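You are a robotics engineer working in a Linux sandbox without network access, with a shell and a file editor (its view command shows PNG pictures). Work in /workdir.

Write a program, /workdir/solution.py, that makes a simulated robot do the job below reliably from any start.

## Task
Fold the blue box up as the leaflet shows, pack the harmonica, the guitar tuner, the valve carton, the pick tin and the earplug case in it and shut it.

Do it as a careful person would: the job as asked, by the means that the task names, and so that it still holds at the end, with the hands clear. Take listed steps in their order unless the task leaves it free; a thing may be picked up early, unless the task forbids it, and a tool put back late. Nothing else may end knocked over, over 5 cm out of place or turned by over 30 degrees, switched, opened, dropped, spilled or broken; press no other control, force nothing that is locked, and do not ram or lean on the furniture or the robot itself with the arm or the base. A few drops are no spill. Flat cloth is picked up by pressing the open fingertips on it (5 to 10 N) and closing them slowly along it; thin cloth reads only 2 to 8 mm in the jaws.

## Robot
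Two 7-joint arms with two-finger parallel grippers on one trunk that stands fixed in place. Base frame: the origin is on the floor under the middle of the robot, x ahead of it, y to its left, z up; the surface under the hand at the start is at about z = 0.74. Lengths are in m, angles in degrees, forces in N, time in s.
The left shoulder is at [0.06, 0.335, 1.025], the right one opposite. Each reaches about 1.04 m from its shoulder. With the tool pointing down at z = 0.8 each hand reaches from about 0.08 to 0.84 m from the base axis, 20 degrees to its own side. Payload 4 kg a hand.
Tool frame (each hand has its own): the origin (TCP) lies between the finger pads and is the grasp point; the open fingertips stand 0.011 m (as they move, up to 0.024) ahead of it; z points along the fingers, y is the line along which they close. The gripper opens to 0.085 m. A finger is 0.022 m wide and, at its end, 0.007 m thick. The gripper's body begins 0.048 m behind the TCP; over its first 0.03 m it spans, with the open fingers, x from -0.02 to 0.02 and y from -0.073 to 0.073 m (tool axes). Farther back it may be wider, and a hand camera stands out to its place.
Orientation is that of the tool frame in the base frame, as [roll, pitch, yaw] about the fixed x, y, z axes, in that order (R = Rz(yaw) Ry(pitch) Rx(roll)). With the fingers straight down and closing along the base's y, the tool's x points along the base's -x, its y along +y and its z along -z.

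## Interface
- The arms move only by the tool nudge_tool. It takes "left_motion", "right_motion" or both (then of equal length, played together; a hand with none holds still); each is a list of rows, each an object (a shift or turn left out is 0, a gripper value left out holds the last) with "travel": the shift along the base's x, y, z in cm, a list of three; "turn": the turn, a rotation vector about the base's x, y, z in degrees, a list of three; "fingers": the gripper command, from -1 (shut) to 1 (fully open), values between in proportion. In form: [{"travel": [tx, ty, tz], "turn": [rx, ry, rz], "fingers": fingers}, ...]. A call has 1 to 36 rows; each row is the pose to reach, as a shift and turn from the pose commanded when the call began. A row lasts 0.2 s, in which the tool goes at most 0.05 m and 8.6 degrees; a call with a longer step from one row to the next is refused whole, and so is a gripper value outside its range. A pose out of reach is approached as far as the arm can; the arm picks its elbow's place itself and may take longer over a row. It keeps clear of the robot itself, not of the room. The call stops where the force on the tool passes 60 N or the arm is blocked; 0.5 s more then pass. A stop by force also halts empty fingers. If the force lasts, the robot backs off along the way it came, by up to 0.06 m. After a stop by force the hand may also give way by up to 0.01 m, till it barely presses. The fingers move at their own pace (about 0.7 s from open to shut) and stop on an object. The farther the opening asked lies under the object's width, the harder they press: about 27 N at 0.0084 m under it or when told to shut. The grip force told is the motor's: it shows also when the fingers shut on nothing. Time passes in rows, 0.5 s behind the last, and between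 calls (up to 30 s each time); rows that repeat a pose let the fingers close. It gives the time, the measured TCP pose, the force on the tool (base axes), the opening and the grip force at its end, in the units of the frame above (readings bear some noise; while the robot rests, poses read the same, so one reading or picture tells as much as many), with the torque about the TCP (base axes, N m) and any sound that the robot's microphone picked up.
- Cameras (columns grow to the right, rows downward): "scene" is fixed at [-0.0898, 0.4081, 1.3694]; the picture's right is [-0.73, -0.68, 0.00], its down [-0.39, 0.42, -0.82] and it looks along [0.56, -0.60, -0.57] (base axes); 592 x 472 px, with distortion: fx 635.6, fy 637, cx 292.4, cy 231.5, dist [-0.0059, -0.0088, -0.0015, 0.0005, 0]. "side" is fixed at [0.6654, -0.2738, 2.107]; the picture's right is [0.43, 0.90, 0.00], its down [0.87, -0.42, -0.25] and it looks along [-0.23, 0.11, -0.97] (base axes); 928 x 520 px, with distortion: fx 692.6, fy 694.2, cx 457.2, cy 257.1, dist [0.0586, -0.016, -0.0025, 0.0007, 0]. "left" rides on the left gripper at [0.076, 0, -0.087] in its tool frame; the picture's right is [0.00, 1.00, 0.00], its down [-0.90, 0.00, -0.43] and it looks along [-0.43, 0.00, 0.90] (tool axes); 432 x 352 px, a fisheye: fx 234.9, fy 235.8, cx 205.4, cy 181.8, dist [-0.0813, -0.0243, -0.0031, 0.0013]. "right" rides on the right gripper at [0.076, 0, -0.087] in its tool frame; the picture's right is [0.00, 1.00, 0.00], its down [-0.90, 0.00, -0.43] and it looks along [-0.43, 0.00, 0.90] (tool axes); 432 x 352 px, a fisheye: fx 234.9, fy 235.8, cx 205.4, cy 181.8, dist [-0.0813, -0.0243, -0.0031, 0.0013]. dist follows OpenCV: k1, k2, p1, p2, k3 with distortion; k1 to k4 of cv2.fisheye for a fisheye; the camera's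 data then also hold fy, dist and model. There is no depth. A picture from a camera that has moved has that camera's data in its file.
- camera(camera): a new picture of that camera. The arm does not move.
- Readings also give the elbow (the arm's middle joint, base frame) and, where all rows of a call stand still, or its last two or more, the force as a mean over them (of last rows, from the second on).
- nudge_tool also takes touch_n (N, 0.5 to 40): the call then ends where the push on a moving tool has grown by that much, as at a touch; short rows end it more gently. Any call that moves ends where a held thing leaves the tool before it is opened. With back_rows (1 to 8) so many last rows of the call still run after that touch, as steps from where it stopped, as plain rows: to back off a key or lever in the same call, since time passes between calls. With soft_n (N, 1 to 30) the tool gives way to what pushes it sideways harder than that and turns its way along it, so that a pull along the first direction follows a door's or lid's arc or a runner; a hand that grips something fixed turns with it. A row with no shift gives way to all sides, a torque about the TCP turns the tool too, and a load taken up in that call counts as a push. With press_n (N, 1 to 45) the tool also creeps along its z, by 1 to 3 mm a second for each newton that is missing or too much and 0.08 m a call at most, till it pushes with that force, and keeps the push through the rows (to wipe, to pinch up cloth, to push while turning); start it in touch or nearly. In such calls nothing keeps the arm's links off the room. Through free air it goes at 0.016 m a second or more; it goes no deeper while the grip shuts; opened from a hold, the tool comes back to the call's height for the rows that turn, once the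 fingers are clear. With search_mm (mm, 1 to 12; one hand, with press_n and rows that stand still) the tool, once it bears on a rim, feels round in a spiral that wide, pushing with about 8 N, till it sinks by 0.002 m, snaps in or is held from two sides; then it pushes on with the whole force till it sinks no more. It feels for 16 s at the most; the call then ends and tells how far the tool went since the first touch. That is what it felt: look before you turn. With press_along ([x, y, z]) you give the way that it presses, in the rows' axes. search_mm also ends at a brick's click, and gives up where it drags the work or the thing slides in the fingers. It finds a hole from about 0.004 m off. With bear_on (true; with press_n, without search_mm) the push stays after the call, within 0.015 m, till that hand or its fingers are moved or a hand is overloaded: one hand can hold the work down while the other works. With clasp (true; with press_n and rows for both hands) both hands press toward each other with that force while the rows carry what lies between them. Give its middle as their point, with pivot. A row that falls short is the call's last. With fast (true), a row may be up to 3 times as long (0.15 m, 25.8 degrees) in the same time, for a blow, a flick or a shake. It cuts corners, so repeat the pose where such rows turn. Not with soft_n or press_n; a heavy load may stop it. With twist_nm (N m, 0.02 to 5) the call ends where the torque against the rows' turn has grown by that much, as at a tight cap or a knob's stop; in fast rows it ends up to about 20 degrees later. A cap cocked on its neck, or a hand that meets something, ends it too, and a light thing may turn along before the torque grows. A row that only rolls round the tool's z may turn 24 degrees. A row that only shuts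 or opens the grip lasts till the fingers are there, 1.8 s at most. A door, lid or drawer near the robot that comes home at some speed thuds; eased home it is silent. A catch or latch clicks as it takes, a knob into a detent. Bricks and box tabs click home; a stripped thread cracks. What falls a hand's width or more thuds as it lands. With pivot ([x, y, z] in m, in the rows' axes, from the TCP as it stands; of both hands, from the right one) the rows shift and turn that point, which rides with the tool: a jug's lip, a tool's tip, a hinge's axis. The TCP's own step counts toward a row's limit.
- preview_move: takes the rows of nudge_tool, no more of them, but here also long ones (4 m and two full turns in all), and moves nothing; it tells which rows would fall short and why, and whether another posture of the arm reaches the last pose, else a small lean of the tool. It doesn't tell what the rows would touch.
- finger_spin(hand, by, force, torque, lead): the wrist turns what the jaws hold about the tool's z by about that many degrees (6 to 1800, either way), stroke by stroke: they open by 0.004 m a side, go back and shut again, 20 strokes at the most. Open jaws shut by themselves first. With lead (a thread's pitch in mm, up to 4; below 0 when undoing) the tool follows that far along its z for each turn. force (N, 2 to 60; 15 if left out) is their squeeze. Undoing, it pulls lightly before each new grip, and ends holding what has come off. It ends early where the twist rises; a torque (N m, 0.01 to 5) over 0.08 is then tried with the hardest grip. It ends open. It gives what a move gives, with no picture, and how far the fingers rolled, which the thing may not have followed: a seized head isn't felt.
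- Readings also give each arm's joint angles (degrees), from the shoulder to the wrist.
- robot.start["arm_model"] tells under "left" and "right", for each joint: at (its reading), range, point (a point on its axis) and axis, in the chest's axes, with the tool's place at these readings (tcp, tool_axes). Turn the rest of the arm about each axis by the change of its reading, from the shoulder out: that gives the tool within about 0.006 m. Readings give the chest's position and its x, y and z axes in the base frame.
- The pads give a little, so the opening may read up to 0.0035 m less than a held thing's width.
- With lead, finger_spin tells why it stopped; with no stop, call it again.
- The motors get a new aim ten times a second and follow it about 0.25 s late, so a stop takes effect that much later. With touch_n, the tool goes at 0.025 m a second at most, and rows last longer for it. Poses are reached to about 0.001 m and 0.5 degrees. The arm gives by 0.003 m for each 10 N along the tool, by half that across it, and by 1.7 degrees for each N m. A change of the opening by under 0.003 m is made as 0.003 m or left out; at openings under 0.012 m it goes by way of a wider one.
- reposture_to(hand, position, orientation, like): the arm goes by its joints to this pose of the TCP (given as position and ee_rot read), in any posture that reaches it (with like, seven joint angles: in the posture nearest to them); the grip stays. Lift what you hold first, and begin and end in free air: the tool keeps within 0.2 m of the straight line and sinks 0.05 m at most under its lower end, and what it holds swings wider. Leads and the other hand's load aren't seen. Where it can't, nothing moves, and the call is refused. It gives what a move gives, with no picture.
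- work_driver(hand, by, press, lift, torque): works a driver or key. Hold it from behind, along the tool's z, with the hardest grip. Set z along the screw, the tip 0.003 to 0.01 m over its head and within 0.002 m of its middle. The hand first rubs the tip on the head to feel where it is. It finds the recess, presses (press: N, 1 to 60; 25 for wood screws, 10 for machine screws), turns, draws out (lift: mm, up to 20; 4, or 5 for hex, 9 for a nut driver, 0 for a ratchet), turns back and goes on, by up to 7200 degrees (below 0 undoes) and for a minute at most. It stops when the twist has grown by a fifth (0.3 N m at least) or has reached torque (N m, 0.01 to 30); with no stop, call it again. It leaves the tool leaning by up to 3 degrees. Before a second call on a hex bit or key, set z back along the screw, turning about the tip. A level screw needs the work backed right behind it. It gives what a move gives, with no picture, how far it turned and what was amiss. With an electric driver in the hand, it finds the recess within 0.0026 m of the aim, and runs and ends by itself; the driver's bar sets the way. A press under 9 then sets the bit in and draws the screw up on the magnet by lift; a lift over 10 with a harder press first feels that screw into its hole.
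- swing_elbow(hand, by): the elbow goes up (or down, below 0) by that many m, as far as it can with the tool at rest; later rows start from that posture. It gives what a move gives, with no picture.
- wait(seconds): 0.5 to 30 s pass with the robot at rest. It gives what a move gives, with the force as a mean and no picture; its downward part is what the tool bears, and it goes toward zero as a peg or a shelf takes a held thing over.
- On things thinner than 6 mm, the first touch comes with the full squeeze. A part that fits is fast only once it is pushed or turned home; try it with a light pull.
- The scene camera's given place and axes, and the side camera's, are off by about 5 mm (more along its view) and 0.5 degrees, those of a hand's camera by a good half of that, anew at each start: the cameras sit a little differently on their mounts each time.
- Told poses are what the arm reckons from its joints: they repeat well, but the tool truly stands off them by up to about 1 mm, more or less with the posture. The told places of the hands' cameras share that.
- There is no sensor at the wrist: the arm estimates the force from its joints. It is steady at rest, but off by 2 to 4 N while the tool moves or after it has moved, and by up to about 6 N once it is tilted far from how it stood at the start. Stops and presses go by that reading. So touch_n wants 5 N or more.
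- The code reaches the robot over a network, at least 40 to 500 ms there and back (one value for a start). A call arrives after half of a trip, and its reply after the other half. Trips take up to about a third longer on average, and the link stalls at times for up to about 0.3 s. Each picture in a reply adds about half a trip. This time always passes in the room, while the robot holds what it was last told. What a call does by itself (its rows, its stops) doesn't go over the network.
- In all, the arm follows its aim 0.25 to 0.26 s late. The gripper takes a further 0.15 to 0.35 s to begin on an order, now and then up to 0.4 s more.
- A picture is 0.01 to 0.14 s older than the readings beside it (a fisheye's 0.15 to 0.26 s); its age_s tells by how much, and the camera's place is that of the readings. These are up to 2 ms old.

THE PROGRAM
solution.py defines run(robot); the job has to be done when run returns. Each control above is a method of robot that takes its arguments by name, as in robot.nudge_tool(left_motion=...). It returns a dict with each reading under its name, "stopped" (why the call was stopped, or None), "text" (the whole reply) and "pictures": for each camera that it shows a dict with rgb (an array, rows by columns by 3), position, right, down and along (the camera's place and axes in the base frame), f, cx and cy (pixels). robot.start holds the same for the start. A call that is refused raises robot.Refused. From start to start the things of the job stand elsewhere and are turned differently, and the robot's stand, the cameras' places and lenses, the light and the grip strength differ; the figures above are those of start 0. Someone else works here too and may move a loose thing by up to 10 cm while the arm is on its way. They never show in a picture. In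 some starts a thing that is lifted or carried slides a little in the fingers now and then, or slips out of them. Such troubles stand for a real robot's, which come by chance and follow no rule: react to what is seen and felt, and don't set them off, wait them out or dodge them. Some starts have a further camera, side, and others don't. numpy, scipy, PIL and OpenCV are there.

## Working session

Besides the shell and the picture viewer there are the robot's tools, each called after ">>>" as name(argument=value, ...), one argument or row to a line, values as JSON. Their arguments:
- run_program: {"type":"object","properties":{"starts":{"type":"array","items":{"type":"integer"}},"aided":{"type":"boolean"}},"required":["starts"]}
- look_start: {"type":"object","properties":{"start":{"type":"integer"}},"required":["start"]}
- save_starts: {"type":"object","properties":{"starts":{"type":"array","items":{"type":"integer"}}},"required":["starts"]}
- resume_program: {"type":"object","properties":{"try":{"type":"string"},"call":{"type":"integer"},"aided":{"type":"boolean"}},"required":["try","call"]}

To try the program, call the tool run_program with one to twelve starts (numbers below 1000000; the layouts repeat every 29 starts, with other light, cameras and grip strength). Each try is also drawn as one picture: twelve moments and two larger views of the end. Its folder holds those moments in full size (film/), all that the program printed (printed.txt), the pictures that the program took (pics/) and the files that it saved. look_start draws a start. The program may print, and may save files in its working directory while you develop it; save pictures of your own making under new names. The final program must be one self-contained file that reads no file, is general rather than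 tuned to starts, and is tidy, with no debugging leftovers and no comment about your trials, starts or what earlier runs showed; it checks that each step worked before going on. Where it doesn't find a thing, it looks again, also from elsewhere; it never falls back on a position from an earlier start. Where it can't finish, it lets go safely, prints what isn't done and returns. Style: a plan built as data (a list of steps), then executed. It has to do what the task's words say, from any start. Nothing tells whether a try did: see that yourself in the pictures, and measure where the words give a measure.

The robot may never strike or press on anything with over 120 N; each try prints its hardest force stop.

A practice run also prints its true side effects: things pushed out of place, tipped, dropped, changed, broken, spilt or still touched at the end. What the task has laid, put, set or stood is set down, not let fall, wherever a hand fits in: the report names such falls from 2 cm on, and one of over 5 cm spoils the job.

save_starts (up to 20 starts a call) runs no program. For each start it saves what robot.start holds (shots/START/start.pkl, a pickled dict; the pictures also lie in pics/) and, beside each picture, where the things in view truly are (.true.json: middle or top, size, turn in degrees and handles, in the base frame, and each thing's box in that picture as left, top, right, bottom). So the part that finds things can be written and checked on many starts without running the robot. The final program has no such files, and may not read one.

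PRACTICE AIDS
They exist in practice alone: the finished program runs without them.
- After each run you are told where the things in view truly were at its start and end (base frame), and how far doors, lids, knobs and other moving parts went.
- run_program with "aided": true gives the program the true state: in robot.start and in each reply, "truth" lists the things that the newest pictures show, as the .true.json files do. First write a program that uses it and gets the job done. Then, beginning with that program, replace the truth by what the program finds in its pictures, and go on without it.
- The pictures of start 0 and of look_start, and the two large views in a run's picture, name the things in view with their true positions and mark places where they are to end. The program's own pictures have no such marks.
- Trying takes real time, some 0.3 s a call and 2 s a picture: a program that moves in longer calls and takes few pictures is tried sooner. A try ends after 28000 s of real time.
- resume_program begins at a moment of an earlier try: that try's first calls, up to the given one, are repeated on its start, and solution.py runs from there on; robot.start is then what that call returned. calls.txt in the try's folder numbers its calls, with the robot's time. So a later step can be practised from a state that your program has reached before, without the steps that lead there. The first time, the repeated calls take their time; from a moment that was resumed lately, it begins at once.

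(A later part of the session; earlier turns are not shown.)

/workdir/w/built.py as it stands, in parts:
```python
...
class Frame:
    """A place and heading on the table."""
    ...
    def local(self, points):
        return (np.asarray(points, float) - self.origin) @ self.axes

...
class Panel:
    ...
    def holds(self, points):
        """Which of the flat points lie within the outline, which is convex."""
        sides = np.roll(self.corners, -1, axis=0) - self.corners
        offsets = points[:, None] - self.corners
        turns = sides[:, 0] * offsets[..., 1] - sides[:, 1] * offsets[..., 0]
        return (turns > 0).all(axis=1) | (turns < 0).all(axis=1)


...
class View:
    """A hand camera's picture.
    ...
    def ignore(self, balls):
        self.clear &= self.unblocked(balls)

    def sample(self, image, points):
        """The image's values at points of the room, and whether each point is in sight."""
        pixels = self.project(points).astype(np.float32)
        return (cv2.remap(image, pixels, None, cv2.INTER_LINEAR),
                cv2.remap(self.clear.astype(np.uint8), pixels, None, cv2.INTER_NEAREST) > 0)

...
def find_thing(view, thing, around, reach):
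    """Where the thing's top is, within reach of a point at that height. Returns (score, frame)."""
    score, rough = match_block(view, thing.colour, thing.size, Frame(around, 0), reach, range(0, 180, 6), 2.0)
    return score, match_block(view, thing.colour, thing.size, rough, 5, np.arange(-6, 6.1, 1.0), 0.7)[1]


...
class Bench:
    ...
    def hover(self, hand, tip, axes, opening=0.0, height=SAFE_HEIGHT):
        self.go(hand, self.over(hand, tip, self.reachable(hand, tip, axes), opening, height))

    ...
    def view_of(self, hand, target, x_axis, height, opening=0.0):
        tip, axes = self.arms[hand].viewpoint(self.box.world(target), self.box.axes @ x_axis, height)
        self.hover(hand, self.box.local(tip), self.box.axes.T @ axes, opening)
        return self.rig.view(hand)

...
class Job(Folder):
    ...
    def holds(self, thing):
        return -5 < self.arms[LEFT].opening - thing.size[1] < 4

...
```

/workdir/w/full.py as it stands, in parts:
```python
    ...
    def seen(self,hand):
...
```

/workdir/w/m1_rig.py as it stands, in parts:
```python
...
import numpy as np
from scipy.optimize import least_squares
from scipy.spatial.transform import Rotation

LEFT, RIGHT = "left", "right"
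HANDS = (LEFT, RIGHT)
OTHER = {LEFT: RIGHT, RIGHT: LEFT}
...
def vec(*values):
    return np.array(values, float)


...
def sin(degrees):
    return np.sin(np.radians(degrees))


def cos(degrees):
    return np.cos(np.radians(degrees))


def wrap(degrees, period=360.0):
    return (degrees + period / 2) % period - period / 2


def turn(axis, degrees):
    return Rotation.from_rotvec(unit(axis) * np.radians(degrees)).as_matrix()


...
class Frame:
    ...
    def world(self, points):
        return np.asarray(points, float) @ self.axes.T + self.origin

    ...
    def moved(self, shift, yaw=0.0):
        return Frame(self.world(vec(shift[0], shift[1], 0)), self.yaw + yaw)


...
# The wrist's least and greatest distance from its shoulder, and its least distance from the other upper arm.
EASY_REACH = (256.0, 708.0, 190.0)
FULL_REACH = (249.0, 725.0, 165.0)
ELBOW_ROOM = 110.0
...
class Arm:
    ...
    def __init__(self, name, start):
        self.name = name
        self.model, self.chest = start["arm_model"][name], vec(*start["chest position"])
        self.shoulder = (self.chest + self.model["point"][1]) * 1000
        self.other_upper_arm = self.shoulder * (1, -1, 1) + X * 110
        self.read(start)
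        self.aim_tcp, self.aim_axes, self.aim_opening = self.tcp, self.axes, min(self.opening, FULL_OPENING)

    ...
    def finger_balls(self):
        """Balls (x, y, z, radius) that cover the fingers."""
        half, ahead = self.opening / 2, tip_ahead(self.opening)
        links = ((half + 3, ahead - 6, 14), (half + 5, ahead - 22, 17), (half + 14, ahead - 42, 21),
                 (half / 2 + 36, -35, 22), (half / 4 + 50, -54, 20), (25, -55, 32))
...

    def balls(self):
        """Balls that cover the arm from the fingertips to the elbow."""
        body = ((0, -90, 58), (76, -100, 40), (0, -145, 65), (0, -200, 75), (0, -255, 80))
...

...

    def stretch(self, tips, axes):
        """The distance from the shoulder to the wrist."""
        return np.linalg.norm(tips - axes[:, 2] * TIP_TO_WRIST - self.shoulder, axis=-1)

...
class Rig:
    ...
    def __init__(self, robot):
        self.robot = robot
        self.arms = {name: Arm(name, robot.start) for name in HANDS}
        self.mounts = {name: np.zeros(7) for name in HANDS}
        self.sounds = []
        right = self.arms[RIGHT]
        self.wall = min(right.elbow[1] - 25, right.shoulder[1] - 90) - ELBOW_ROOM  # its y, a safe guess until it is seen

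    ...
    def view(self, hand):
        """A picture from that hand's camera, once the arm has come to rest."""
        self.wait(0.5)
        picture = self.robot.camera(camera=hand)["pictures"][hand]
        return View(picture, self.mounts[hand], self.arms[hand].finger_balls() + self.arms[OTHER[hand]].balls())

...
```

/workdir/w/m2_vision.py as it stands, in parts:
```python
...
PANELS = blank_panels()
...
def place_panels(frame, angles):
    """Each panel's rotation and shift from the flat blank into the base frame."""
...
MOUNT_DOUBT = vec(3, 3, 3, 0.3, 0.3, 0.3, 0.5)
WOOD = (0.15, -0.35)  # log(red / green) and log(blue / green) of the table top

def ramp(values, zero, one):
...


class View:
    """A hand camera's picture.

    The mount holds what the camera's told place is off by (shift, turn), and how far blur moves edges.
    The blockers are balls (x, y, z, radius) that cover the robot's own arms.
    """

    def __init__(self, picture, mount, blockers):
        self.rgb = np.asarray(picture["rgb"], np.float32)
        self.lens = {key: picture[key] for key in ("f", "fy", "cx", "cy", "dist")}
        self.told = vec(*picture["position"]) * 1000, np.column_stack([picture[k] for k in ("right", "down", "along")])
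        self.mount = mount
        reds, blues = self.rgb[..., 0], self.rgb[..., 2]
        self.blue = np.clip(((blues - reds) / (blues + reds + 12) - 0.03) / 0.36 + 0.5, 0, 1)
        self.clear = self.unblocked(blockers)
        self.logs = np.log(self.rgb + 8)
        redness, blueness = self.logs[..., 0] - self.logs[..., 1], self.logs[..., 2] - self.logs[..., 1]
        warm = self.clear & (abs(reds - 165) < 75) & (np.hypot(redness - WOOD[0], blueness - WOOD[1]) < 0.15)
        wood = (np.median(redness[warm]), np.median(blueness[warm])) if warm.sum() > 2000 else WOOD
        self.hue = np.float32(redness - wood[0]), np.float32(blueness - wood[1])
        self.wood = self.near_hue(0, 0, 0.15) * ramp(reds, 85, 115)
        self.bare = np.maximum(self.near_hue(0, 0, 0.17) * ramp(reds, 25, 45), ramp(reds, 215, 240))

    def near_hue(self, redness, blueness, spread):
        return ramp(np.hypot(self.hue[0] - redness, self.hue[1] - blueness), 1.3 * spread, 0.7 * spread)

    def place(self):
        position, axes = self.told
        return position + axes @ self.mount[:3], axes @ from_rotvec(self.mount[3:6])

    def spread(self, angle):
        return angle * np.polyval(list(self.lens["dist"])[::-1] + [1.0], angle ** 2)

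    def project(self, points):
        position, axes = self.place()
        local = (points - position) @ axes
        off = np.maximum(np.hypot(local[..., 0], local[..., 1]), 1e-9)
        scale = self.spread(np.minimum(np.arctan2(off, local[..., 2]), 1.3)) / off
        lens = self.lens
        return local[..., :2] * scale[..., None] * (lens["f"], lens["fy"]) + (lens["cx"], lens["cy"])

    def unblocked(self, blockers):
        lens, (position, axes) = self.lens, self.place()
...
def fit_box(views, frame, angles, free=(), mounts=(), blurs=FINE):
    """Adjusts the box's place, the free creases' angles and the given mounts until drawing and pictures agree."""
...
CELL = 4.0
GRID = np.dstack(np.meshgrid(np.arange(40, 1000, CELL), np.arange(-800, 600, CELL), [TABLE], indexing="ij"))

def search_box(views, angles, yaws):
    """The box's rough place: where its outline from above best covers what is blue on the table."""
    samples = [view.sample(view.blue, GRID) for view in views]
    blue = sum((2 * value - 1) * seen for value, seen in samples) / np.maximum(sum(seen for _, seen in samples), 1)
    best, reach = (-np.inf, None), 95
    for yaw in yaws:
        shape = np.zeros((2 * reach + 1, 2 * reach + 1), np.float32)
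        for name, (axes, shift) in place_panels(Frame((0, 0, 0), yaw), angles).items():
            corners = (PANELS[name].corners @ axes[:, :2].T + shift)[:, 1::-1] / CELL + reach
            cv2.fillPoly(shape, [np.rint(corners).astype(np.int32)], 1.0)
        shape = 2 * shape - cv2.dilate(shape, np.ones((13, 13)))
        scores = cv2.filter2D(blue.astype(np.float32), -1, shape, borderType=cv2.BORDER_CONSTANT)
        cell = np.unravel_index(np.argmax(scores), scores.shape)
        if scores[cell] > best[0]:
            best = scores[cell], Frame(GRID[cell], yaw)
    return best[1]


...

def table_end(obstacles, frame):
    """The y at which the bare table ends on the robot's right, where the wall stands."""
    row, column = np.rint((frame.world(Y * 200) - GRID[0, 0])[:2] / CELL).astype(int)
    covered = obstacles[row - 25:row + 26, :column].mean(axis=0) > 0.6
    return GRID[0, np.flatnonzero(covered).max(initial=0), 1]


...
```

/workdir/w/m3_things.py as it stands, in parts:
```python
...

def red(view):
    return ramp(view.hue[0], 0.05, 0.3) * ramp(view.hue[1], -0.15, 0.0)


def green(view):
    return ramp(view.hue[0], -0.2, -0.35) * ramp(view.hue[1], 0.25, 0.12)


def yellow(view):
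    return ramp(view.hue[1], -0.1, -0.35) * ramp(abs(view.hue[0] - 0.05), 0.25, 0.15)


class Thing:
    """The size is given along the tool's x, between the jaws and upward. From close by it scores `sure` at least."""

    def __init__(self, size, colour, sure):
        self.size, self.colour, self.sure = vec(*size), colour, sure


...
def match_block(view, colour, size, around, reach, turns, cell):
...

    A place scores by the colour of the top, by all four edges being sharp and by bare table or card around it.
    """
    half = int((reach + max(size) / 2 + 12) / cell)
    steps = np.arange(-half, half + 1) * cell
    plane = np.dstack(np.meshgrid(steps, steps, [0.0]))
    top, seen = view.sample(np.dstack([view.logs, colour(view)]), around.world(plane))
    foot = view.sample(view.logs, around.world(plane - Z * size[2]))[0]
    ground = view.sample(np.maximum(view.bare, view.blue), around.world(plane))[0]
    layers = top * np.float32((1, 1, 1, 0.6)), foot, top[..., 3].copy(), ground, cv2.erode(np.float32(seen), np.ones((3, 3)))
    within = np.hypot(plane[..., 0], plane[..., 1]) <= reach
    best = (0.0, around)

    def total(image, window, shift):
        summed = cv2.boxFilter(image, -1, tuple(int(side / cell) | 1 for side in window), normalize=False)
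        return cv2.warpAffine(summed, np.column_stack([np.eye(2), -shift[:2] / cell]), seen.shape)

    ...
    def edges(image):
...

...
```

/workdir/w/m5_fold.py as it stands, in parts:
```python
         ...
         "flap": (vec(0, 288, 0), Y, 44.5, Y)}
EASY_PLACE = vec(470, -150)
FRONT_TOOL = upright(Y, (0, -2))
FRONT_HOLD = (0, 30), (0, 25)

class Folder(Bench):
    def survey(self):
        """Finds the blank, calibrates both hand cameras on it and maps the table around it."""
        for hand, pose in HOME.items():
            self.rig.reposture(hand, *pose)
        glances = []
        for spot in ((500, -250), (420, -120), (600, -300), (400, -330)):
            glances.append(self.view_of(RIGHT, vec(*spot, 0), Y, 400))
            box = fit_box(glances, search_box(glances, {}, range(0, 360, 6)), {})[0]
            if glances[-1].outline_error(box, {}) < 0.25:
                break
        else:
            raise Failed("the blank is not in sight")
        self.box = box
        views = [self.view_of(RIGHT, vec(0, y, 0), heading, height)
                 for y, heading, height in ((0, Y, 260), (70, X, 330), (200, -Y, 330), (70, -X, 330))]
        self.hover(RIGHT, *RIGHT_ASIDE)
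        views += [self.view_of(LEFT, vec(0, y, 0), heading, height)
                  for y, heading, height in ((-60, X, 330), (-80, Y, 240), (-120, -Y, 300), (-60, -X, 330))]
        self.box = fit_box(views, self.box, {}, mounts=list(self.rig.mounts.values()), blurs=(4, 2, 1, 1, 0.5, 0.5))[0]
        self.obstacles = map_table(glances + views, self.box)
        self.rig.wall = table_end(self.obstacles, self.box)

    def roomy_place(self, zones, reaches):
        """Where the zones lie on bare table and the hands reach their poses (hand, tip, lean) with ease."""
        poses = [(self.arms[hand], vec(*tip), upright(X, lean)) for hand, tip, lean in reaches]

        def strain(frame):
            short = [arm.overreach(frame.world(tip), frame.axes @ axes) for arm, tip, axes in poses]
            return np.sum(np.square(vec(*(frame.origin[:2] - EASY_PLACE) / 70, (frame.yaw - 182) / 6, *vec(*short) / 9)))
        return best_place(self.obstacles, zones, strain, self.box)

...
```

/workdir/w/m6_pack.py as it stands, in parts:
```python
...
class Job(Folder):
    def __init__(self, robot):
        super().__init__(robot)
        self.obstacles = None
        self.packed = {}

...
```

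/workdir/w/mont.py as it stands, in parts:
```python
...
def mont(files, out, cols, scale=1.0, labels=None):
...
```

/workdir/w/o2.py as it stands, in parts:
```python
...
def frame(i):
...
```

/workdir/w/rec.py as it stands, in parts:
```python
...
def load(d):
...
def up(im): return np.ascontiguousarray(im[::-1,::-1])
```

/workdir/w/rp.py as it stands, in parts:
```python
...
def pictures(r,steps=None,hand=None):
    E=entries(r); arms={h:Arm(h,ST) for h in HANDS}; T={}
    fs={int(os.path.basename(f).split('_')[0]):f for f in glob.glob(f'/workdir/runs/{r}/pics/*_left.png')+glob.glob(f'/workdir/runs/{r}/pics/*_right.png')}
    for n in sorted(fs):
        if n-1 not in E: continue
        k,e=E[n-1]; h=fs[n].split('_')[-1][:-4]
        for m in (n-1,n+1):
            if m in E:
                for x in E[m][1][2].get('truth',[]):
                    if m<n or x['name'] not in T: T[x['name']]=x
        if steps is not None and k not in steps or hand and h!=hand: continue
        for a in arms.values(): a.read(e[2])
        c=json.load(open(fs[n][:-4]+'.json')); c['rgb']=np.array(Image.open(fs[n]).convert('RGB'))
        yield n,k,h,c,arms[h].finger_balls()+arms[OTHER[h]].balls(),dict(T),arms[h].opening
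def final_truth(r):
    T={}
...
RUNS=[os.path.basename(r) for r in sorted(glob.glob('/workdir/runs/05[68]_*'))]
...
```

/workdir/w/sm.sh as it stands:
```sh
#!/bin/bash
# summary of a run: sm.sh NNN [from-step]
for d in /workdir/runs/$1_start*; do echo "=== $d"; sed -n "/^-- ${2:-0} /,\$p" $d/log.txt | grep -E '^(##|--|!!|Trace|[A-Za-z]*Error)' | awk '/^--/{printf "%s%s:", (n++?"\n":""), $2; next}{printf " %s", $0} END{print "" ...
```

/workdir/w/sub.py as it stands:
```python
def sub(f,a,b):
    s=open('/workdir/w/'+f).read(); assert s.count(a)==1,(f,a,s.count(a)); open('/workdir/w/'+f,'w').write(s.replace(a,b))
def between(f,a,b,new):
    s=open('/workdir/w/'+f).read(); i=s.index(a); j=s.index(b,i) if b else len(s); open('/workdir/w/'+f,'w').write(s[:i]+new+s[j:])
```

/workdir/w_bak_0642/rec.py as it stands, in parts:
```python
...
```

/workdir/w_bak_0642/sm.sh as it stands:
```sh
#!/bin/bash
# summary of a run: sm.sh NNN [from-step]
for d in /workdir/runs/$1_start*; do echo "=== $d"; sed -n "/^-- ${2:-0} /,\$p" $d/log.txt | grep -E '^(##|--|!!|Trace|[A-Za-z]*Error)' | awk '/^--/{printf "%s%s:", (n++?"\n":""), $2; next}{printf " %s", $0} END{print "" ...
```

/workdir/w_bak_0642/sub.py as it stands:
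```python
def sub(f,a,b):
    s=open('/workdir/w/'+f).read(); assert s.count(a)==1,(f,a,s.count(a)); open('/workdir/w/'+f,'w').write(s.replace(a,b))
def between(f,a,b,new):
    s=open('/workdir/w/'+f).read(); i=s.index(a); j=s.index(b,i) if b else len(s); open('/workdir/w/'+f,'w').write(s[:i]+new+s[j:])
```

```bash
cd /workdir/w; python - <<'E'
from sub import *
sub('rp.py',"""    for n in sorted(fs):
""","""    cams=[int(l.split()[0]) for l in open(f'/workdir/runs/{r}/calls.txt') if l.split()[3]=='camera']
    fs=dict(zip(cams,[fs[n] for n in sorted(fs) if n]))
    for n in sorted(fs):
""")
E
cat > t18.py <<'E'
from rp import *
for r in RUNS:
    out=[]
    T0=final_truth(r); b=T0['blue box']; box=Frame((*np.array(b['centre'][:2])*1000,740),b['yaw'])
    flat=box.local(GRID).reshape(-1,3)[:,:2]
    blank=np.uint8(np.any([p.holds(flat) for p in PANELS.values()],axis=0).reshape(GRID.shape[:2]))
    ring=(cv2.dilate(blank,np.ones((15,15)))>0)&~(cv2.dilate(blank,np.ones((7,7)))>0)
    res={h:[] for h in HANDS}
    for n,k,h,c,bl,T,w in pictures(r,[0]):
        v=View(c,np.zeros(7),bl); lg,seen=v.sample(v.logs,GRID); m=ring&seen
        hue=np.median(lg[m][:,[0,2]]-lg[m][:,[1]],axis=0); old=(v.logs[0,0,0]-v.logs[0,0,1]-v.hue[0][0,0],v.logs[0,0,2]-v.logs[0,0,1]-v.hue[1][0,0])
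        res[h].append((*hue,*old))
    for h in HANDS:
        a=np.array(res[h]); out.append(f"{h[0]} n{len(a)} ring({np.median(a[:,0]):.2f},{np.median(a[:,1]):.2f}) sd({a[:,0].std():.3f},{a[:,1].std():.3f}) old-ring max {np.abs(a[:,2:]-np.median(a[:,:2],0)).max():.2f}")
    print(r,*out)
E
python t18.py
```

```text
056_start10 l n5 ring(0.21,-0.42) sd(0.001,0.005) old-ring max 0.01 r n6 ring(0.13,-0.36) sd(0.003,0.006) old-ring max 0.02
056_start14 l n5 ring(0.14,-0.37) sd(0.007,0.009) old-ring max 0.02 r n6 ring(0.18,-0.40) sd(0.004,0.003) old-ring max 0.01
056_start20 l n5 ring(0.14,-0.30) sd(0.002,0.006) old-ring max 0.01 r n6 ring(0.15,-0.31) sd(0.004,0.004) old-ring max 0.02
056_start23 l n5 ring(0.13,-0.34) sd(0.005,0.004) old-ring max 0.02 r n6 ring(0.21,-0.38) sd(0.016,0.014) old-ring max 0.02
056_start24 l n5 ring(0.16,-0.37) sd(0.006,0.010) old-ring max 0.03 r n6 ring(0.17,-0.37) sd(0.006,0.014) old-ring max 0.03
056_start26 l n5 ring(0.20,-0.38) sd(0.003,0.004) old-ring max 0.01 r n6 ring(0.16,-0.39) sd(0.004,0.004) old-ring max 0.02
056_start27 l n5 ring(0.13,-0.35) sd(0.003,0.011) old-ring max 0.03 r n6 ring(0.14,-0.38) sd(0.011,0.009) old-ring max 0.02
056_start6 l n5 ring(0.20,-0.39) sd(0.004,0.011) old-ring max 0.02 r n6 ring(0.13,-0.36) sd(0.014,0.010) old-ring max 0.01
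058_start101 l n5 ring(0.17,-0.33) sd(0.003,0.005) old-ring max 0.01 r n6 ring(0.17,-0.35) sd(0.003,0.003) old-ring max 0.01
058_start113 l n5 ring(0.16,-0.34) sd(0.003,0.005) old-ring max 0.01 r n6 ring(0.18,-0.36) sd(0.004,0.003) old-ring max 0.02
058_start87 l n5 ring(0.12,-0.33) sd(0.004,0.012) old-ring max 0.01 r n6 ring(0.17,-0.36) sd(0.003,0.008) old-ring max 0.01
058_start89 l n5 ring(0.17,-0.35) sd(0.006,0.010) old-ring max 0.02 r n6 ring(0.17,-0.34) sd(0.012,0.011) old-ring max 0.02
058_start90 l n5 ring(0.14,-0.32) sd(0.003,0.007) old-ring max 0.02 r n6 ring(0.17,-0.34) sd(0.004,0.007) old-ring max 0.02
058_start91 l n5 ring(0.15,-0.36) sd(0.006,0.008) old-ring max 0.02 r n6 ring(0.17,-0.37) sd(0.016,0.012) old-ring max 0.01
058_start92 l n5 ring(0.18,-0.39) sd(0.007,0.009) old-ring max 0.02 r n6 ring(0.17,-0.39) sd(0.010,0.007) old-ring max 0.01
058_start94 l n5 ring(0.17,-0.33) sd(0.003,0.002) old-ring max 0.02 r n6 ring(0.15,-0.34) sd(0.004,0.006) old-ring max 0.01
058_start95 l n5 ring(0.15,-0.38) sd(0.003,0.002) old-ring max 0.02 r n6 ring(0.29,-0.47) sd(0.006,0.008) old-ring max 0.24
058_start96 l n5 ring(0.15,-0.34) sd(0.005,0.007) old-ring max 0.02 r n6 ring(0.16,-0.37) sd(0.009,0.006) old-ring max 0.01
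058_start98 l n5 ring(0.16,-0.38) sd(0.003,0.007) old-ring max 0.02 r n6 ring(0.18,-0.40) sd(0.004,0.009) old-ring max 0.02
058_start99 l n5 ring(0.17,-0.33) sd(0.022,0.007) old-ring max 0.02 r n6 ring(0.16,-0.33) sd(0.005,0.010) old-ring max 0.03
```

```bash
cd /workdir/w; python - <<'E'
from sub import *
# A
sub('m1_rig.py',"EASY_REACH = (256.0, 708.0, 190.0)\nFULL_REACH = (249.0, 725.0, 165.0)","EASY_REACH = (256.0, 708.0, 155.0)\nFULL_REACH = (249.0, 725.0, 135.0)")
sub('m1_rig.py',"+ X * 110","+ X * 70")
sub('m1_rig.py',"from scipy.optimize import least_squares\n","")
sub('m1_rig.py','''    def stretch(self, tips, axes):''','''    def is_twisted(self):
        """Whether the posture has drifted so far that some joint may soon meet its stop."""
        return abs(self.joints[2]) > 75 or abs(self.joints[4]) > 80 or self.joints[5] < 0

    def stretch(self, tips, axes):''')
# C
sub('m1_rig.py',"""        self.sounds = []
        right""","""        self.wood_hues = {name: vec(*WOOD_HUE) for name in HANDS}
        self.sounds = []
        right""")
sub('m1_rig.py',"""        return View(picture, self.mounts[hand], self.arms[hand].finger_balls() + self.arms[OTHER[hand]].balls())""",
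"""        blockers = self.arms[hand].finger_balls() + self.arms[OTHER[hand]].balls()
        return View(picture, self.mounts[hand], self.wood_hues[hand], blockers)""")
sub('m2_vision.py',"WOOD = (0.15, -0.35)  # log(red / green) and log(blue / green) of the table top","WOOD_HUE = (0.16, -0.36)  # log(red / green) and log(blue / green) of the table top, without a colour cast")
between('m2_vision.py',"    The mount holds what","    def place(self):",'''    The mount holds what the camera's told place is off by (shift, turn), and how far blur moves edges.
    It and the table's hue are shared by all pictures of one camera.
    The blockers are balls (x, y, z, radius) that cover the robot's own arms.
    """

    def __init__(self, picture, mount, wood_hue, blockers):
        self.rgb = np.asarray(picture["rgb"], np.float32)
        self.lens = {key: picture[key] for key in ("f", "fy", "cx", "cy", "dist")}
        self.told = vec(*picture["position"]) * 1000, np.column_stack([picture[k] for k in ("right", "down", "along")])
        self.mount, self.wood_hue = mount, wood_hue
        reds, blues = self.rgb[..., 0], self.rgb[..., 2]
        self.blue = np.clip(((blues - reds) / (blues + reds + 12) - 0.03) / 0.36 + 0.5, 0, 1)
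        self.clear = self.unblocked(blockers)
        self.logs = np.log(self.rgb + 8)

    def hue(self):
        """How much redder and how much bluer each pixel is than the table."""
        return [np.float32(self.logs[..., k] - self.logs[..., 1] - wood) for k, wood in zip((0, 2), self.wood_hue)]

    def near_hue(self, redness, blueness, spread):
        hue = self.hue()
        return ramp(np.hypot(hue[0] - redness, hue[1] - blueness), 1.3 * spread, 0.7 * spread)

    def wood(self):
        return self.near_hue(0, 0, 0.15) * ramp(self.rgb[..., 0], 85, 115)

    def ground(self):
        """Where the picture shows table or card, in shade and glare too."""
        reds = self.rgb[..., 0]
        return np.max([self.near_hue(0, 0, 0.17) * ramp(reds, 25, 45), ramp(reds, 215, 240), self.blue], axis=0)

''')
between('m2_vision.py',"def search_box(","def table_end(",'''def seen_from_above(views, images):
    """The mean of the views' images for each cell of the grid, and 0 where none sees it."""
    samples = [view.sample(image, GRID) for view, image in zip(views, images)]
    return np.float32(sum(value * seen for value, seen in samples) / np.maximum(sum(seen for _, seen in samples), 1))


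def best_cover(image, polygons, yaws):
    """The frame in which the polygons best cover what is positive on the grid, with a negative margin around them.

    The side from a polygon's last corner to its first has no margin.
    """
    best, reach = (-np.inf, None), 95
    for yaw in yaws:
        shape = np.zeros((2 * reach + 1, 2 * reach + 1), np.float32)
        corners = [np.rint((polygon @ turn(Z, yaw)[1::-1, :2].T) / CELL + reach).astype(np.int32) for polygon in polygons]
        cv2.polylines(shape, corners, False, -1.0, 13)
        for polygon in corners:
            cv2.fillPoly(shape, [polygon], 1.0)
        scores = cv2.filter2D(image, -1, shape, borderType=cv2.BORDER_CONSTANT)
        cell = np.unravel_index(np.argmax(scores), scores.shape)
        if scores[cell] > best[0]:
            best = scores[cell], Frame(GRID[cell], yaw)
    return best[1]


def search_box(views, angles, yaws):
    """The box's rough place: where its outline from above best covers what is blue on the table."""
    polygons = [(PANELS[name].corners @ axes[:, :2].T + shift)[:, :2]
                for name, (axes, shift) in place_panels(Frame((0, 0, 0), 0), angles).items()]
    return best_cover(seen_from_above(views, [2 * view.blue - 1 for view in views]), polygons, yaws)


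def near_blank(frame, cells):
    """The cells of the grid that lie on the flat blank or within so many cells of it."""
    flat = frame.local(GRID).reshape(-1, 3)[:, :2]
    blank = np.any([panel.holds(flat) for panel in PANELS.values()], axis=0).reshape(GRID.shape[:2])
    return cv2.dilate(np.uint8(blank), np.ones((2 * cells + 1, 2 * cells + 1))) > 0


def wood_hue(views, frame):
    """The table's hue around the blank, in one camera's pictures."""
    ring = near_blank(frame, 7) & ~near_blank(frame, 3)
    logs = np.vstack([value[ring & seen] for value, seen in (view.sample(view.logs, GRID) for view in views)])
    return np.median(logs[:, ::2] - logs[:, 1:2], axis=0)


def map_table(views, frame):
    """For each cell of the grid, how far it is from being bare table (0 to 1). The flat blank counts as bare."""
    bare = (seen_from_above(views, [view.wood() for view in views]) > 0.4) | near_blank(frame, 3)
    return cv2.GaussianBlur(cv2.morphologyEx(np.float32(~bare), cv2.MORPH_OPEN, np.ones((5, 5))), (0, 0), 1.0)


LEAFLET = vec(193, 210, 265)  # its depth, half its width and its height
LEAFLET_LEAN = 27.0


def find_leaflet(obstacles):
    """The frame at the middle of the leaflet's foot, with x pointing behind it."""
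    foot = vec((40, 1), (0, 1), (0, -1), (40, -1)) * (1, LEAFLET[1])
    return best_cover(obstacles - 0.5, [foot], range(-36, 37, 2))


def leaflet_gap(leaflet, points):
    """How far the points lie from the leaflet, which leans back on its stand."""
    x, y, z = leaflet.local(points).T
    outside = (np.maximum(z * sin(LEAFLET_LEAN) - x * cos(LEAFLET_LEAN), x - LEAFLET[0]), abs(y) - LEAFLET[1], z - LEAFLET[2])
    return np.linalg.norm(np.maximum(outside, 0), axis=0)


''')
between('m3_things.py',"def red(view)","class Thing",'''def red(view):
    redness, blueness = view.hue()
    return ramp(redness, 0.05, 0.3) * ramp(blueness, -0.15, 0.0)


def green(view):
    redness, blueness = view.hue()
    return ramp(redness, -0.2, -0.35) * ramp(blueness, 0.25, 0.12)


def yellow(view):
    redness, blueness = view.hue()
    return ramp(blueness, -0.1, -0.35) * ramp(abs(redness - 0.05), 0.25, 0.15)


''')
sub('m3_things.py',"np.maximum(view.bare, view.blue)","view.ground()")
between('m5_fold.py',"        views = [self.view_of(RIGHT, vec(0, y, 0)","    def roomy_place",'''        seen = {}
        for hand in (RIGHT, LEFT):
            seen[hand] = [self.view_of(hand, vec(0, y, 0), heading, height) for y, heading, height in SURVEY[hand]]
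            self.rig.wood_hues[hand][:] = wood_hue(seen[hand], self.box)
            if hand == RIGHT:
                self.hover(RIGHT, *RIGHT_ASIDE)
        views = seen[RIGHT] + seen[LEFT]
        self.box = fit_box(views, self.box, {}, mounts=list(self.rig.mounts.values()), blurs=(4, 2, 1, 1, 0.5, 0.5))[0]
        self.obstacles = map_table(glances + views, self.box)
        self.leaflet = find_leaflet(self.obstacles)
        self.rig.wall = table_end(self.obstacles, self.box)

''')
sub('m5_fold.py','''EASY_PLACE = vec(470, -150)
''','''# The pictures that calibrate a camera: the y looked at, the tool's heading and the camera's height.
SURVEY = {RIGHT: ((0, Y, 260), (70, X, 330), (200, -Y, 330), (70, -X, 330)),
          LEFT: ((-60, X, 330), (-80, Y, 240), (-120, -Y, 300), (-60, -X, 330))}
EASY_PLACE = vec(470, -150)
''')
sub('m5_fold.py','''class Folder(Bench):
''','''class Folder(Bench):
    def __init__(self, robot):
        super().__init__(robot)
        self.obstacles = self.leaflet = None

''')
sub('m6_pack.py',"        self.obstacles = None\n","")
E
cat > t19.py <<'E'
from rp import *
ims=[]; W={}
for r in RUNS:
    T0=final_truth(r); b=T0['blue box']; box=Frame((*np.array(b['centre'][:2])*1000,740),b['yaw'])
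    woods={h:vec(*WOOD_HUE) for h in HANDS}; V={h:[] for h in HANDS}
    P=list(pictures(r,[0]))[:-2]
    for n,k,h,c,bl,T,w in P: V[h].append(View(c,np.zeros(7),woods[h],bl))
    s=search_box(V['right'][:1],{},range(0,360,6)); e=box.local(s.origin)
    for h in HANDS: woods[h][:]=wood_hue(V[h][-4:],box)
    ob=map_table(V['left']+V['right'],box); F=find_leaflet(ob); W[r]=(woods,F,ob)
    txt=''
    if 'box leaflet' in T0:
        l=T0['box leaflet']; G=Frame(np.array(l['centre'])*1000,l['yaw']+90).moved((-96.5,0)); txt=f"{G.local(F.origin)[:2]} {F.yaw-G.yaw:.0f}"
    print(r,'search',e[:2],round(wrap(s.yaw-box.yaw)),'leaflet',F.origin[:2],F.yaw,txt,'wall',table_end(ob,box))
    im=cv2.cvtColor((255-ob*200).astype('u1'),cv2.COLOR_GRAY2BGR)
    p=(F.world(vec((0,210,0),(0,-210,0),(193,-210,0),(193,210,0)))-GRID[0,0])[:,1::-1]/CELL; cv2.polylines(im,[p.round().astype(np.int32)],True,(0,0,255),1)
    ims.append(up(im))
pickle.dump(W,open('surveys.pkl','wb'))
mont(ims,'/workdir/w/a.png',5,0.8)
E
python t19.py
```

```text
056_start10 search [-1.  0.] 0 leaflet [844. -40.] -8.0  wall -544.0
056_start14 search [-1.4  1.8] -1 leaflet [ 616. -300.] 12.0 [6.4 5.4] -1 wall -704.0
056_start20 search [6.1 1.6] 2 leaflet [ 612. -144.] -16.0 [ 3.9 -3.7] 0 wall -600.0
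056_start23 search [ 0.3 -3. ] -1 leaflet [740. -36.] -10.0 [11.3 -0.8] 0 wall -548.0
056_start24 search [ 2.7 -2.4] -4 leaflet [ 764. -200.] 2.0 [ 3.9 10.9] -1 wall -748.0
056_start26 search [ 4.2 -5.7] -3 leaflet [ 620. -324.] -4.0 [7.9 4.8] 0 wall -744.0
056_start27 search [-1.6 -2.7] 0 leaflet [ 628. -172.] -2.0 [7.3 3.9] 0 wall -552.0
056_start6 search [ 8.7 -5.5] 3 leaflet [ 676. -184.] -4.0 [7.  3.8] 0 wall -552.0
058_start101 search [2.2 0.1] -1 leaflet [ 616. -304.] 12.0 [5.5 1.5] -1 wall -700.0
058_start113 search [5.4 2.2] -3 leaflet [ 616. -332.] -4.0 [ 4.5 -3.4] 0 wall -744.0
058_start87 search [ 0.7 -1.9] 1 leaflet [ 660. -184.] -4.0 [ 4.4 -3. ] 1 wall -708.0
058_start89 search [ 2. -0.] -1 leaflet [ 704. -252.] 8.0 [12.2  2.3] 1 wall -708.0
058_start90 search [ 2.4 -4.8] -1 leaflet [ 780. -208.] -12.0 [ 2.  -2.7] 0 wall -696.0
058_start91 search [ 7.6 -0.4] 2 leaflet [696. -88.] 18.0 [ 8.1 -5.4] 1 wall -600.0
058_start92 search [-0.5 -4.4] 2 leaflet [ 696. -180.] 14.0 [ 5.1 -4.6] 1 wall -648.0
058_start94 search [ 2. -1.] 1 leaflet [ 744. -132.] -10.0 [ 6.8 -9.7] 0 wall -608.0
058_start95 search [-2.2  0.6] -1 leaflet [656. -48.] -4.0 [ 8.5 -4.2] 2 wall -604.0
058_start96 search [ 3.6 -0.5] 2 leaflet [ 716. -196.] 12.0 [ 7.  12.5] -1 wall -652.0
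058_start98 search [6.4 2.1] -2 leaflet [ 752. -252.] -8.0 [ 3.1 -2.4] -1 wall -692.0
058_start99 search [ 2.2 -0.6] 0 leaflet [720. -24.] -8.0 [ 5.  -1.2] -1 wall -600.0
```

View /workdir/w/a.png

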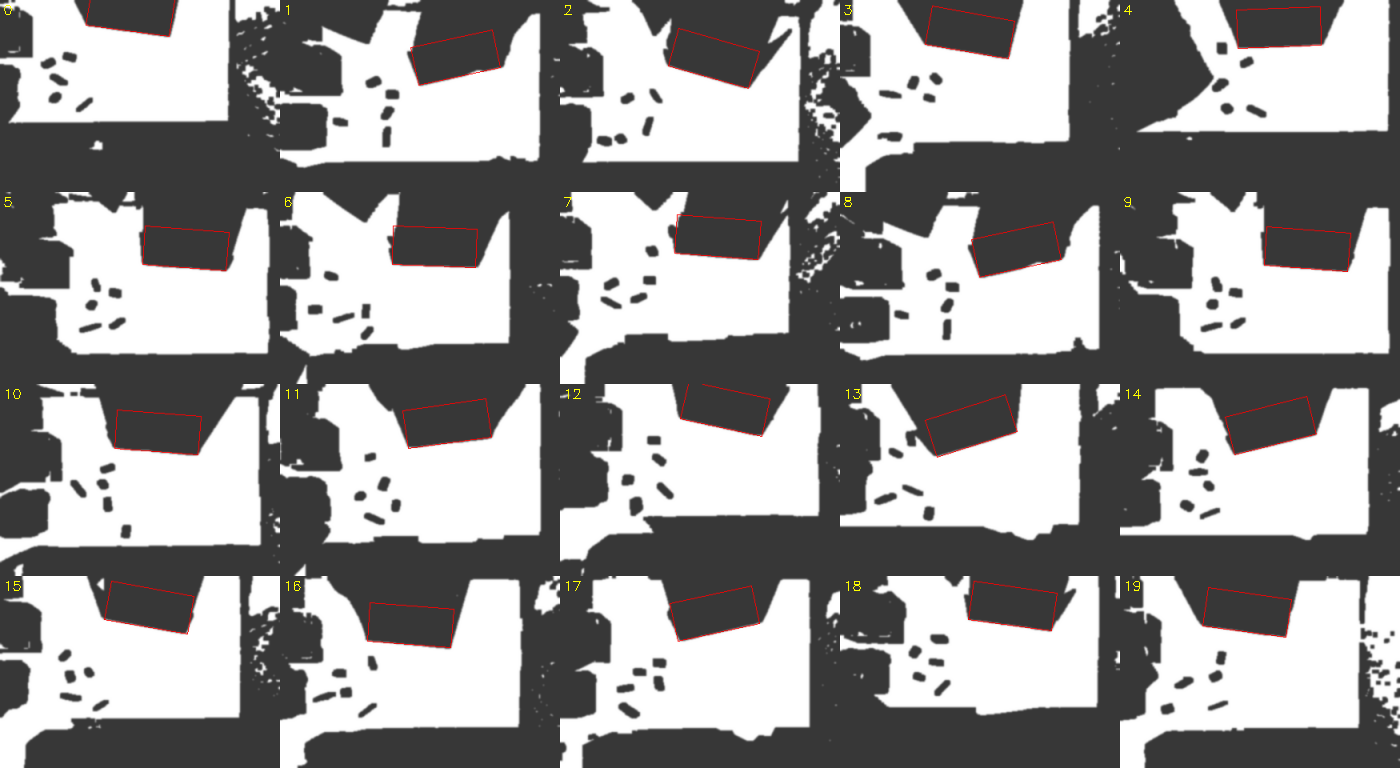

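```bash
cd /workdir/w; ./sm.sh 058 22 700 | grep -A3 start95; python - <<'E'
from rp import *
ims=[]
for n,k,h,c,bl,T,w in pictures('058_start95',[23],'left'):
    ims.append(c['rgb'][...,::-1].copy())
mont(ims[:6],'/workdir/w/a.png',3,1.0)
E
```

```text
=== /workdir/runs/058_start95
22: see300 0.85 [-1  2] see120 0.90 [-2  0] see120 0.85 [-2  0] held guitar tuner [-2.7 -0.1 -6. ] tilt 0 w36.0 box(412,33,193) err(-0.4,0.7,0.1) 0.11 0.12 fwg95/96 nw98/97 flap45/52 bw22/24 lid1/-1
23: see300 0.15 [290  -4] see300 0.64 [-1  0] see120 0.04 [44  1] see300 0.09 [ 27 255] see300 0.18 [ 9 13] see300 0.22 [10  4] see120 0.06 [42  2] see300 0.15 [285 -29] see300 0.14 [289  -8] see300 0.08 [282 -53] see300 0.08 [274 -26] see300 0.15 [274 -55] !! Failed: it is not in sight box(412,33,193) err(-0.3,0.9,0.1) 0.11 0.13 fwg95/96 nw98/97 flap46/52 bw22/24 lid1/-1 see300 0.16 [289 -23] see300 0.66 [-1  0] see120 0.03 [  30 -109] see300 0.09 [ 27 255] see300 0.16 [12 -7] see300 0.23 [9 4] see120 0.06 [42  2] see300 0.15 [286 -24] see300 0.14 [289 -19] see300 0.08 [276 -75] see300 0.08 [275   9] see300 0.15 [274 -55] !! Failed: it is not in sight box(412,33,193) err(-0.4,1.3,0.1) 0.10 
=== /workdir/runs/058_start96
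```

View /workdir/w/a.png

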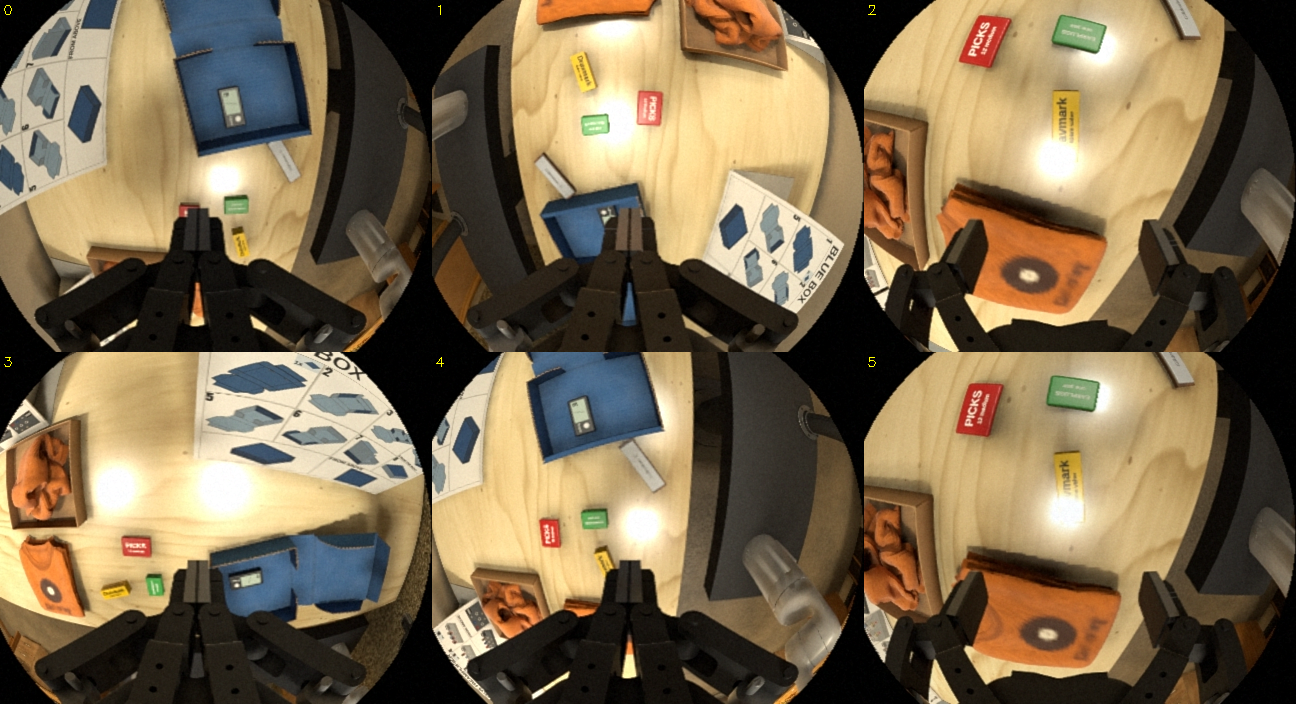

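```bash
cd /workdir/w; nproc; cat > t20.py <<'E'
from rp import *
from multiprocessing import Pool
cv2.setNumThreads(1)
W=pickle.load(open('surveys.pkl','rb'))
def glare(v,th):
    g=cv2.morphologyEx(np.uint8(v.rgb.min(axis=2)>th),cv2.MORPH_OPEN,np.ones((7,7)))
    return cv2.dilate(g,np.ones((9,9)))>0
def work(r):
    out=[]
    for n,k,h,c,bl,T,w in pictures(r,range(22,27),'left'):
        if w<80: continue
        name=list(PLACES)[k-22]; th=THINGS[name]; t=T.get(name)
        if not t: continue
        top=np.array(t['centre'])*1000; top[2]=740+th.size[2]
        v=View(c,np.zeros(7),W[r][0]['left'],bl); d=v.place()[0]-top
        if np.linalg.norm(d[:2])>170: continue
        row=[r,n,name[:3],int(d[2])]; base=v.clear.copy()
        for mode in (None,225,205):
            v.clear=base&~glare(v,mode) if mode else base.copy()
            s,f=find_thing(v,th,top+(10,-10,0),120); row+=[round(s,2),int(np.linalg.norm(f.origin-top))]
            v.ignore([vec(*top,max(th.size)/2)]); row+=[round(find_thing(v,th,top+(10,-10,0),120)[0],2)]
        out.append(row)
    return out
if __name__=='__main__':
    R=[x for o in Pool(8).map(work,RUNS) for x in o]; pickle.dump(R,open('t20.pkl','wb')); print(len(R))
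    for x in R:
        if abs(x[4]-x[7])>0.08 or abs(x[4]-x[10])>0.08 or max(x[5],x[8],x[11])>7 or min(x[4],x[7])<0.35: print(*x)
    A=np.array([x[4:] for x in R]); print(np.percentile(A,[50,90,99,100],axis=0).round(2).tolist())
E
time python t20.py
```

```text
2
182
056_start10 353 gui 217 0.91 3 0.13 0.48 2 0.13 0.46 2 0.13
056_start10 407 pic 218 0.72 3 0.1 0.63 3 0.1 0.61 3 0.09
056_start10 464 har 217 0.57 3 0.06 0.43 3 0.06 0.39 3 0.05
056_start20 412 gui 216 0.8 1 0.06 0.64 1 0.06 0.63 1 0.06
056_start23 424 val 217 0.25 0 0.06 0.31 0 0.06 0.34 0 0.06
056_start23 427 val 217 0.31 1 0.05 0.46 1 0.05 0.42 1 0.04
056_start23 430 val 217 0.15 0 0.07 0.18 0 0.07 0.2 0 0.07
056_start23 436 val 217 0.32 0 0.06 0.38 0 0.06 0.4 0 0.06
056_start23 439 val 143 0.37 2 0.08 0.46 2 0.08 0.47 2 0.08
056_start23 466 pic 143 0.73 2 0.11 0.63 2 0.11 0.6 2 0.11
056_start23 490 ear 217 0.89 1 0.11 0.81 1 0.08 0.77 1 0.08
056_start23 517 har 217 0.5 2 0.11 0.27 3 0.1 0.26 1 0.1
056_start24 436 pic 145 0.81 3 0.11 0.6 3 0.11 0.6 3 0.11
056_start24 487 har 216 0.53 5 0.51 0.52 5 0.51 0.51 125 0.51
056_start24 490 har 143 0.43 128 0.43 0.43 128 0.43 0.43 128 0.43
056_start27 465 val 218 0.38 1 0.05 0.53 1 0.05 0.57 1 0.05
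056_start27 495 pic 217 0.83 1 0.11 0.77 1 0.09 0.73 1 0.09
056_start27 525 ear 217 0.88 0 0.08 0.74 0 0.07 0.64 0 0.07
056_start27 552 har 217 0.58 2 0.06 0.41 2 0.04 0.39 2 0.04
056_start6 430 gui 217 0.85 1 0.07 0.85 1 0.07 0.76 1 0.07
056_start6 463 val 143 0.34 1 0.09 0.34 1 0.09 0.34 1 0.09
056_start6 514 ear 217 0.88 2 0.1 0.86 2 0.1 0.77 2 0.09
058_start101 372 gui 218 0.87 2 0.08 0.66 2 0.07 0.58 2 0.07
058_start101 399 val 218 0.35 1 0.06 0.41 1 0.06 0.44 1 0.06
058_start87 397 val 216 0.37 1 0.06 0.5 1 0.06 0.54 0 0.06
058_start89 361 gui 217 0.88 3 0.07 0.76 3 0.07 0.7 3 0.07
058_start89 388 val 217 0.43 4 0.06 0.47 4 0.06 0.55 4 0.06
058_start89 442 ear 218 0.87 3 0.11 0.87 3 0.11 0.72 3 0.11
058_start89 469 har 217 0.61 3 0.06 0.43 3 0.04 0.33 3 0.04
058_start90 416 pic 216 0.75 3 0.1 0.62 3 0.09 0.56 3 0.09
058_start90 473 har 217 0.78 4 0.07 0.53 4 0.05 0.47 4 0.04
058_start92 379 val 217 0.21 1 0.04 0.21 1 0.04 0.27 1 0.04
058_start92 382 val 217 0.61 1 0.05 0.34 1 0.05 0.34 1 0.05
058_start92 385 val 143 0.21 0 0.07 0.3 0 0.07 0.3 0 0.07
058_start92 388 val 217 0.26 0 0.04 0.3 0 0.04 0.36 0 0.04
058_start92 391 val 217 0.63 1 0.05 0.36 2 0.05 0.36 2 0.05
058_start92 394 val 143 0.21 0 0.07 0.21 0 0.07 0.27 0 0.07
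058_start92 397 val 217 0.19 1 0.04 0.22 1 0.04 0.26 1 0.04
058_start92 400 val 217 0.63 1 0.05 0.35 1 0.04 0.34 2 0.04
058_start92 403 val 143 0.25 0 0.07 0.25 0 0.07 0.3 0 0.07
058_start94 354 gui 143 0.89 2 0.12 0.8 2 0.12 0.78 2 0.12
058_start94 435 ear 143 0.71 2 0.13 0.54 1 0.08 0.52 1 0.08
058_start95 369 gui 217 0.91 4 0.09 0.91 4 0.09 0.82 4 0.09
058_start95 399 val 217 0.04 40 0.06 0.3 5 0.05 0.32 5 0.05
058_start95 408 val 217 0.05 44 0.07 0.22 5 0.06 0.23 5 0.06
058_start95 436 val 217 0.03 40 0.05 0.28 6 0.05 0.3 6 0.05
058_start95 445 val 217 0.07 42 0.07 0.25 6 0.06 0.26 6 0.06
058_start95 473 val 218 0.05 42 0.06 0.32 5 0.05 0.35 5 0.05
058_start95 482 val 217 0.06 41 0.07 0.25 6 0.06 0.26 6 0.06
058_start96 366 gui 217 0.83 2 0.07 0.56 1 0.07 0.46 2 0.07
058_start96 393 val 217 0.43 0 0.06 0.54 0 0.06 0.57 0 0.06
058_start98 413 val 217 0.52 4 0.08 0.54 4 0.08 0.62 4 0.08
058_start98 416 val 144 0.25 4 0.09 0.25 4 0.09 0.3 4 0.09
058_start98 440 pic 217 0.68 4 0.11 0.68 4 0.11 0.58 4 0.12
058_start98 470 ear 144 0.56 19 0.27 0.56 19 0.27 0.56 19 0.27
058_start99 360 gui 216 0.91 0 0.08 0.61 0 0.08 0.46 1 0.08
058_start99 393 val 217 0.07 1 0.05 0.16 1 0.06 0.16 1 0.06
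058_start99 399 val 216 0.21 1 0.06 0.37 1 0.06 0.38 1 0.06
058_start99 402 val 216 0.26 1 0.06 0.3 1 0.05 0.32 1 0.05
058_start99 405 val 216 0.11 1 0.06 0.21 1 0.06 0.23 1 0.08
058_start99 417 val 217 0.36 1 0.06 0.5 1 0.06 0.54 1 0.06
058_start99 420 val 143 0.28 0 0.07 0.39 1 0.07 0.4 1 0.07
058_start99 498 har 216 0.54 1 0.07 0.31 1 0.04 0.32 1 0.04
058_start99 501 har 143 0.33 1 0.08 0.26 1 0.08 0.24 1 0.08
[[0.73, 2.0, 0.08, 0.7, 1.5, 0.08, 0.68, 2.0, 0.08], [0.89, 4.0, 0.13, 0.88, 4.0, 0.13, 0.88, 4.0, 0.13], [0.94, 42.38, 0.51, 0.93, 8.47, 0.51, 0.93, 39.14, 0.51], [0.95, 128.0, 0.52, 0.95, 128.0, 0.52, 0.95, 128.0, 0.52]]
real	3m57.747s
user	7m40.006s
sys	0m3.028s
```

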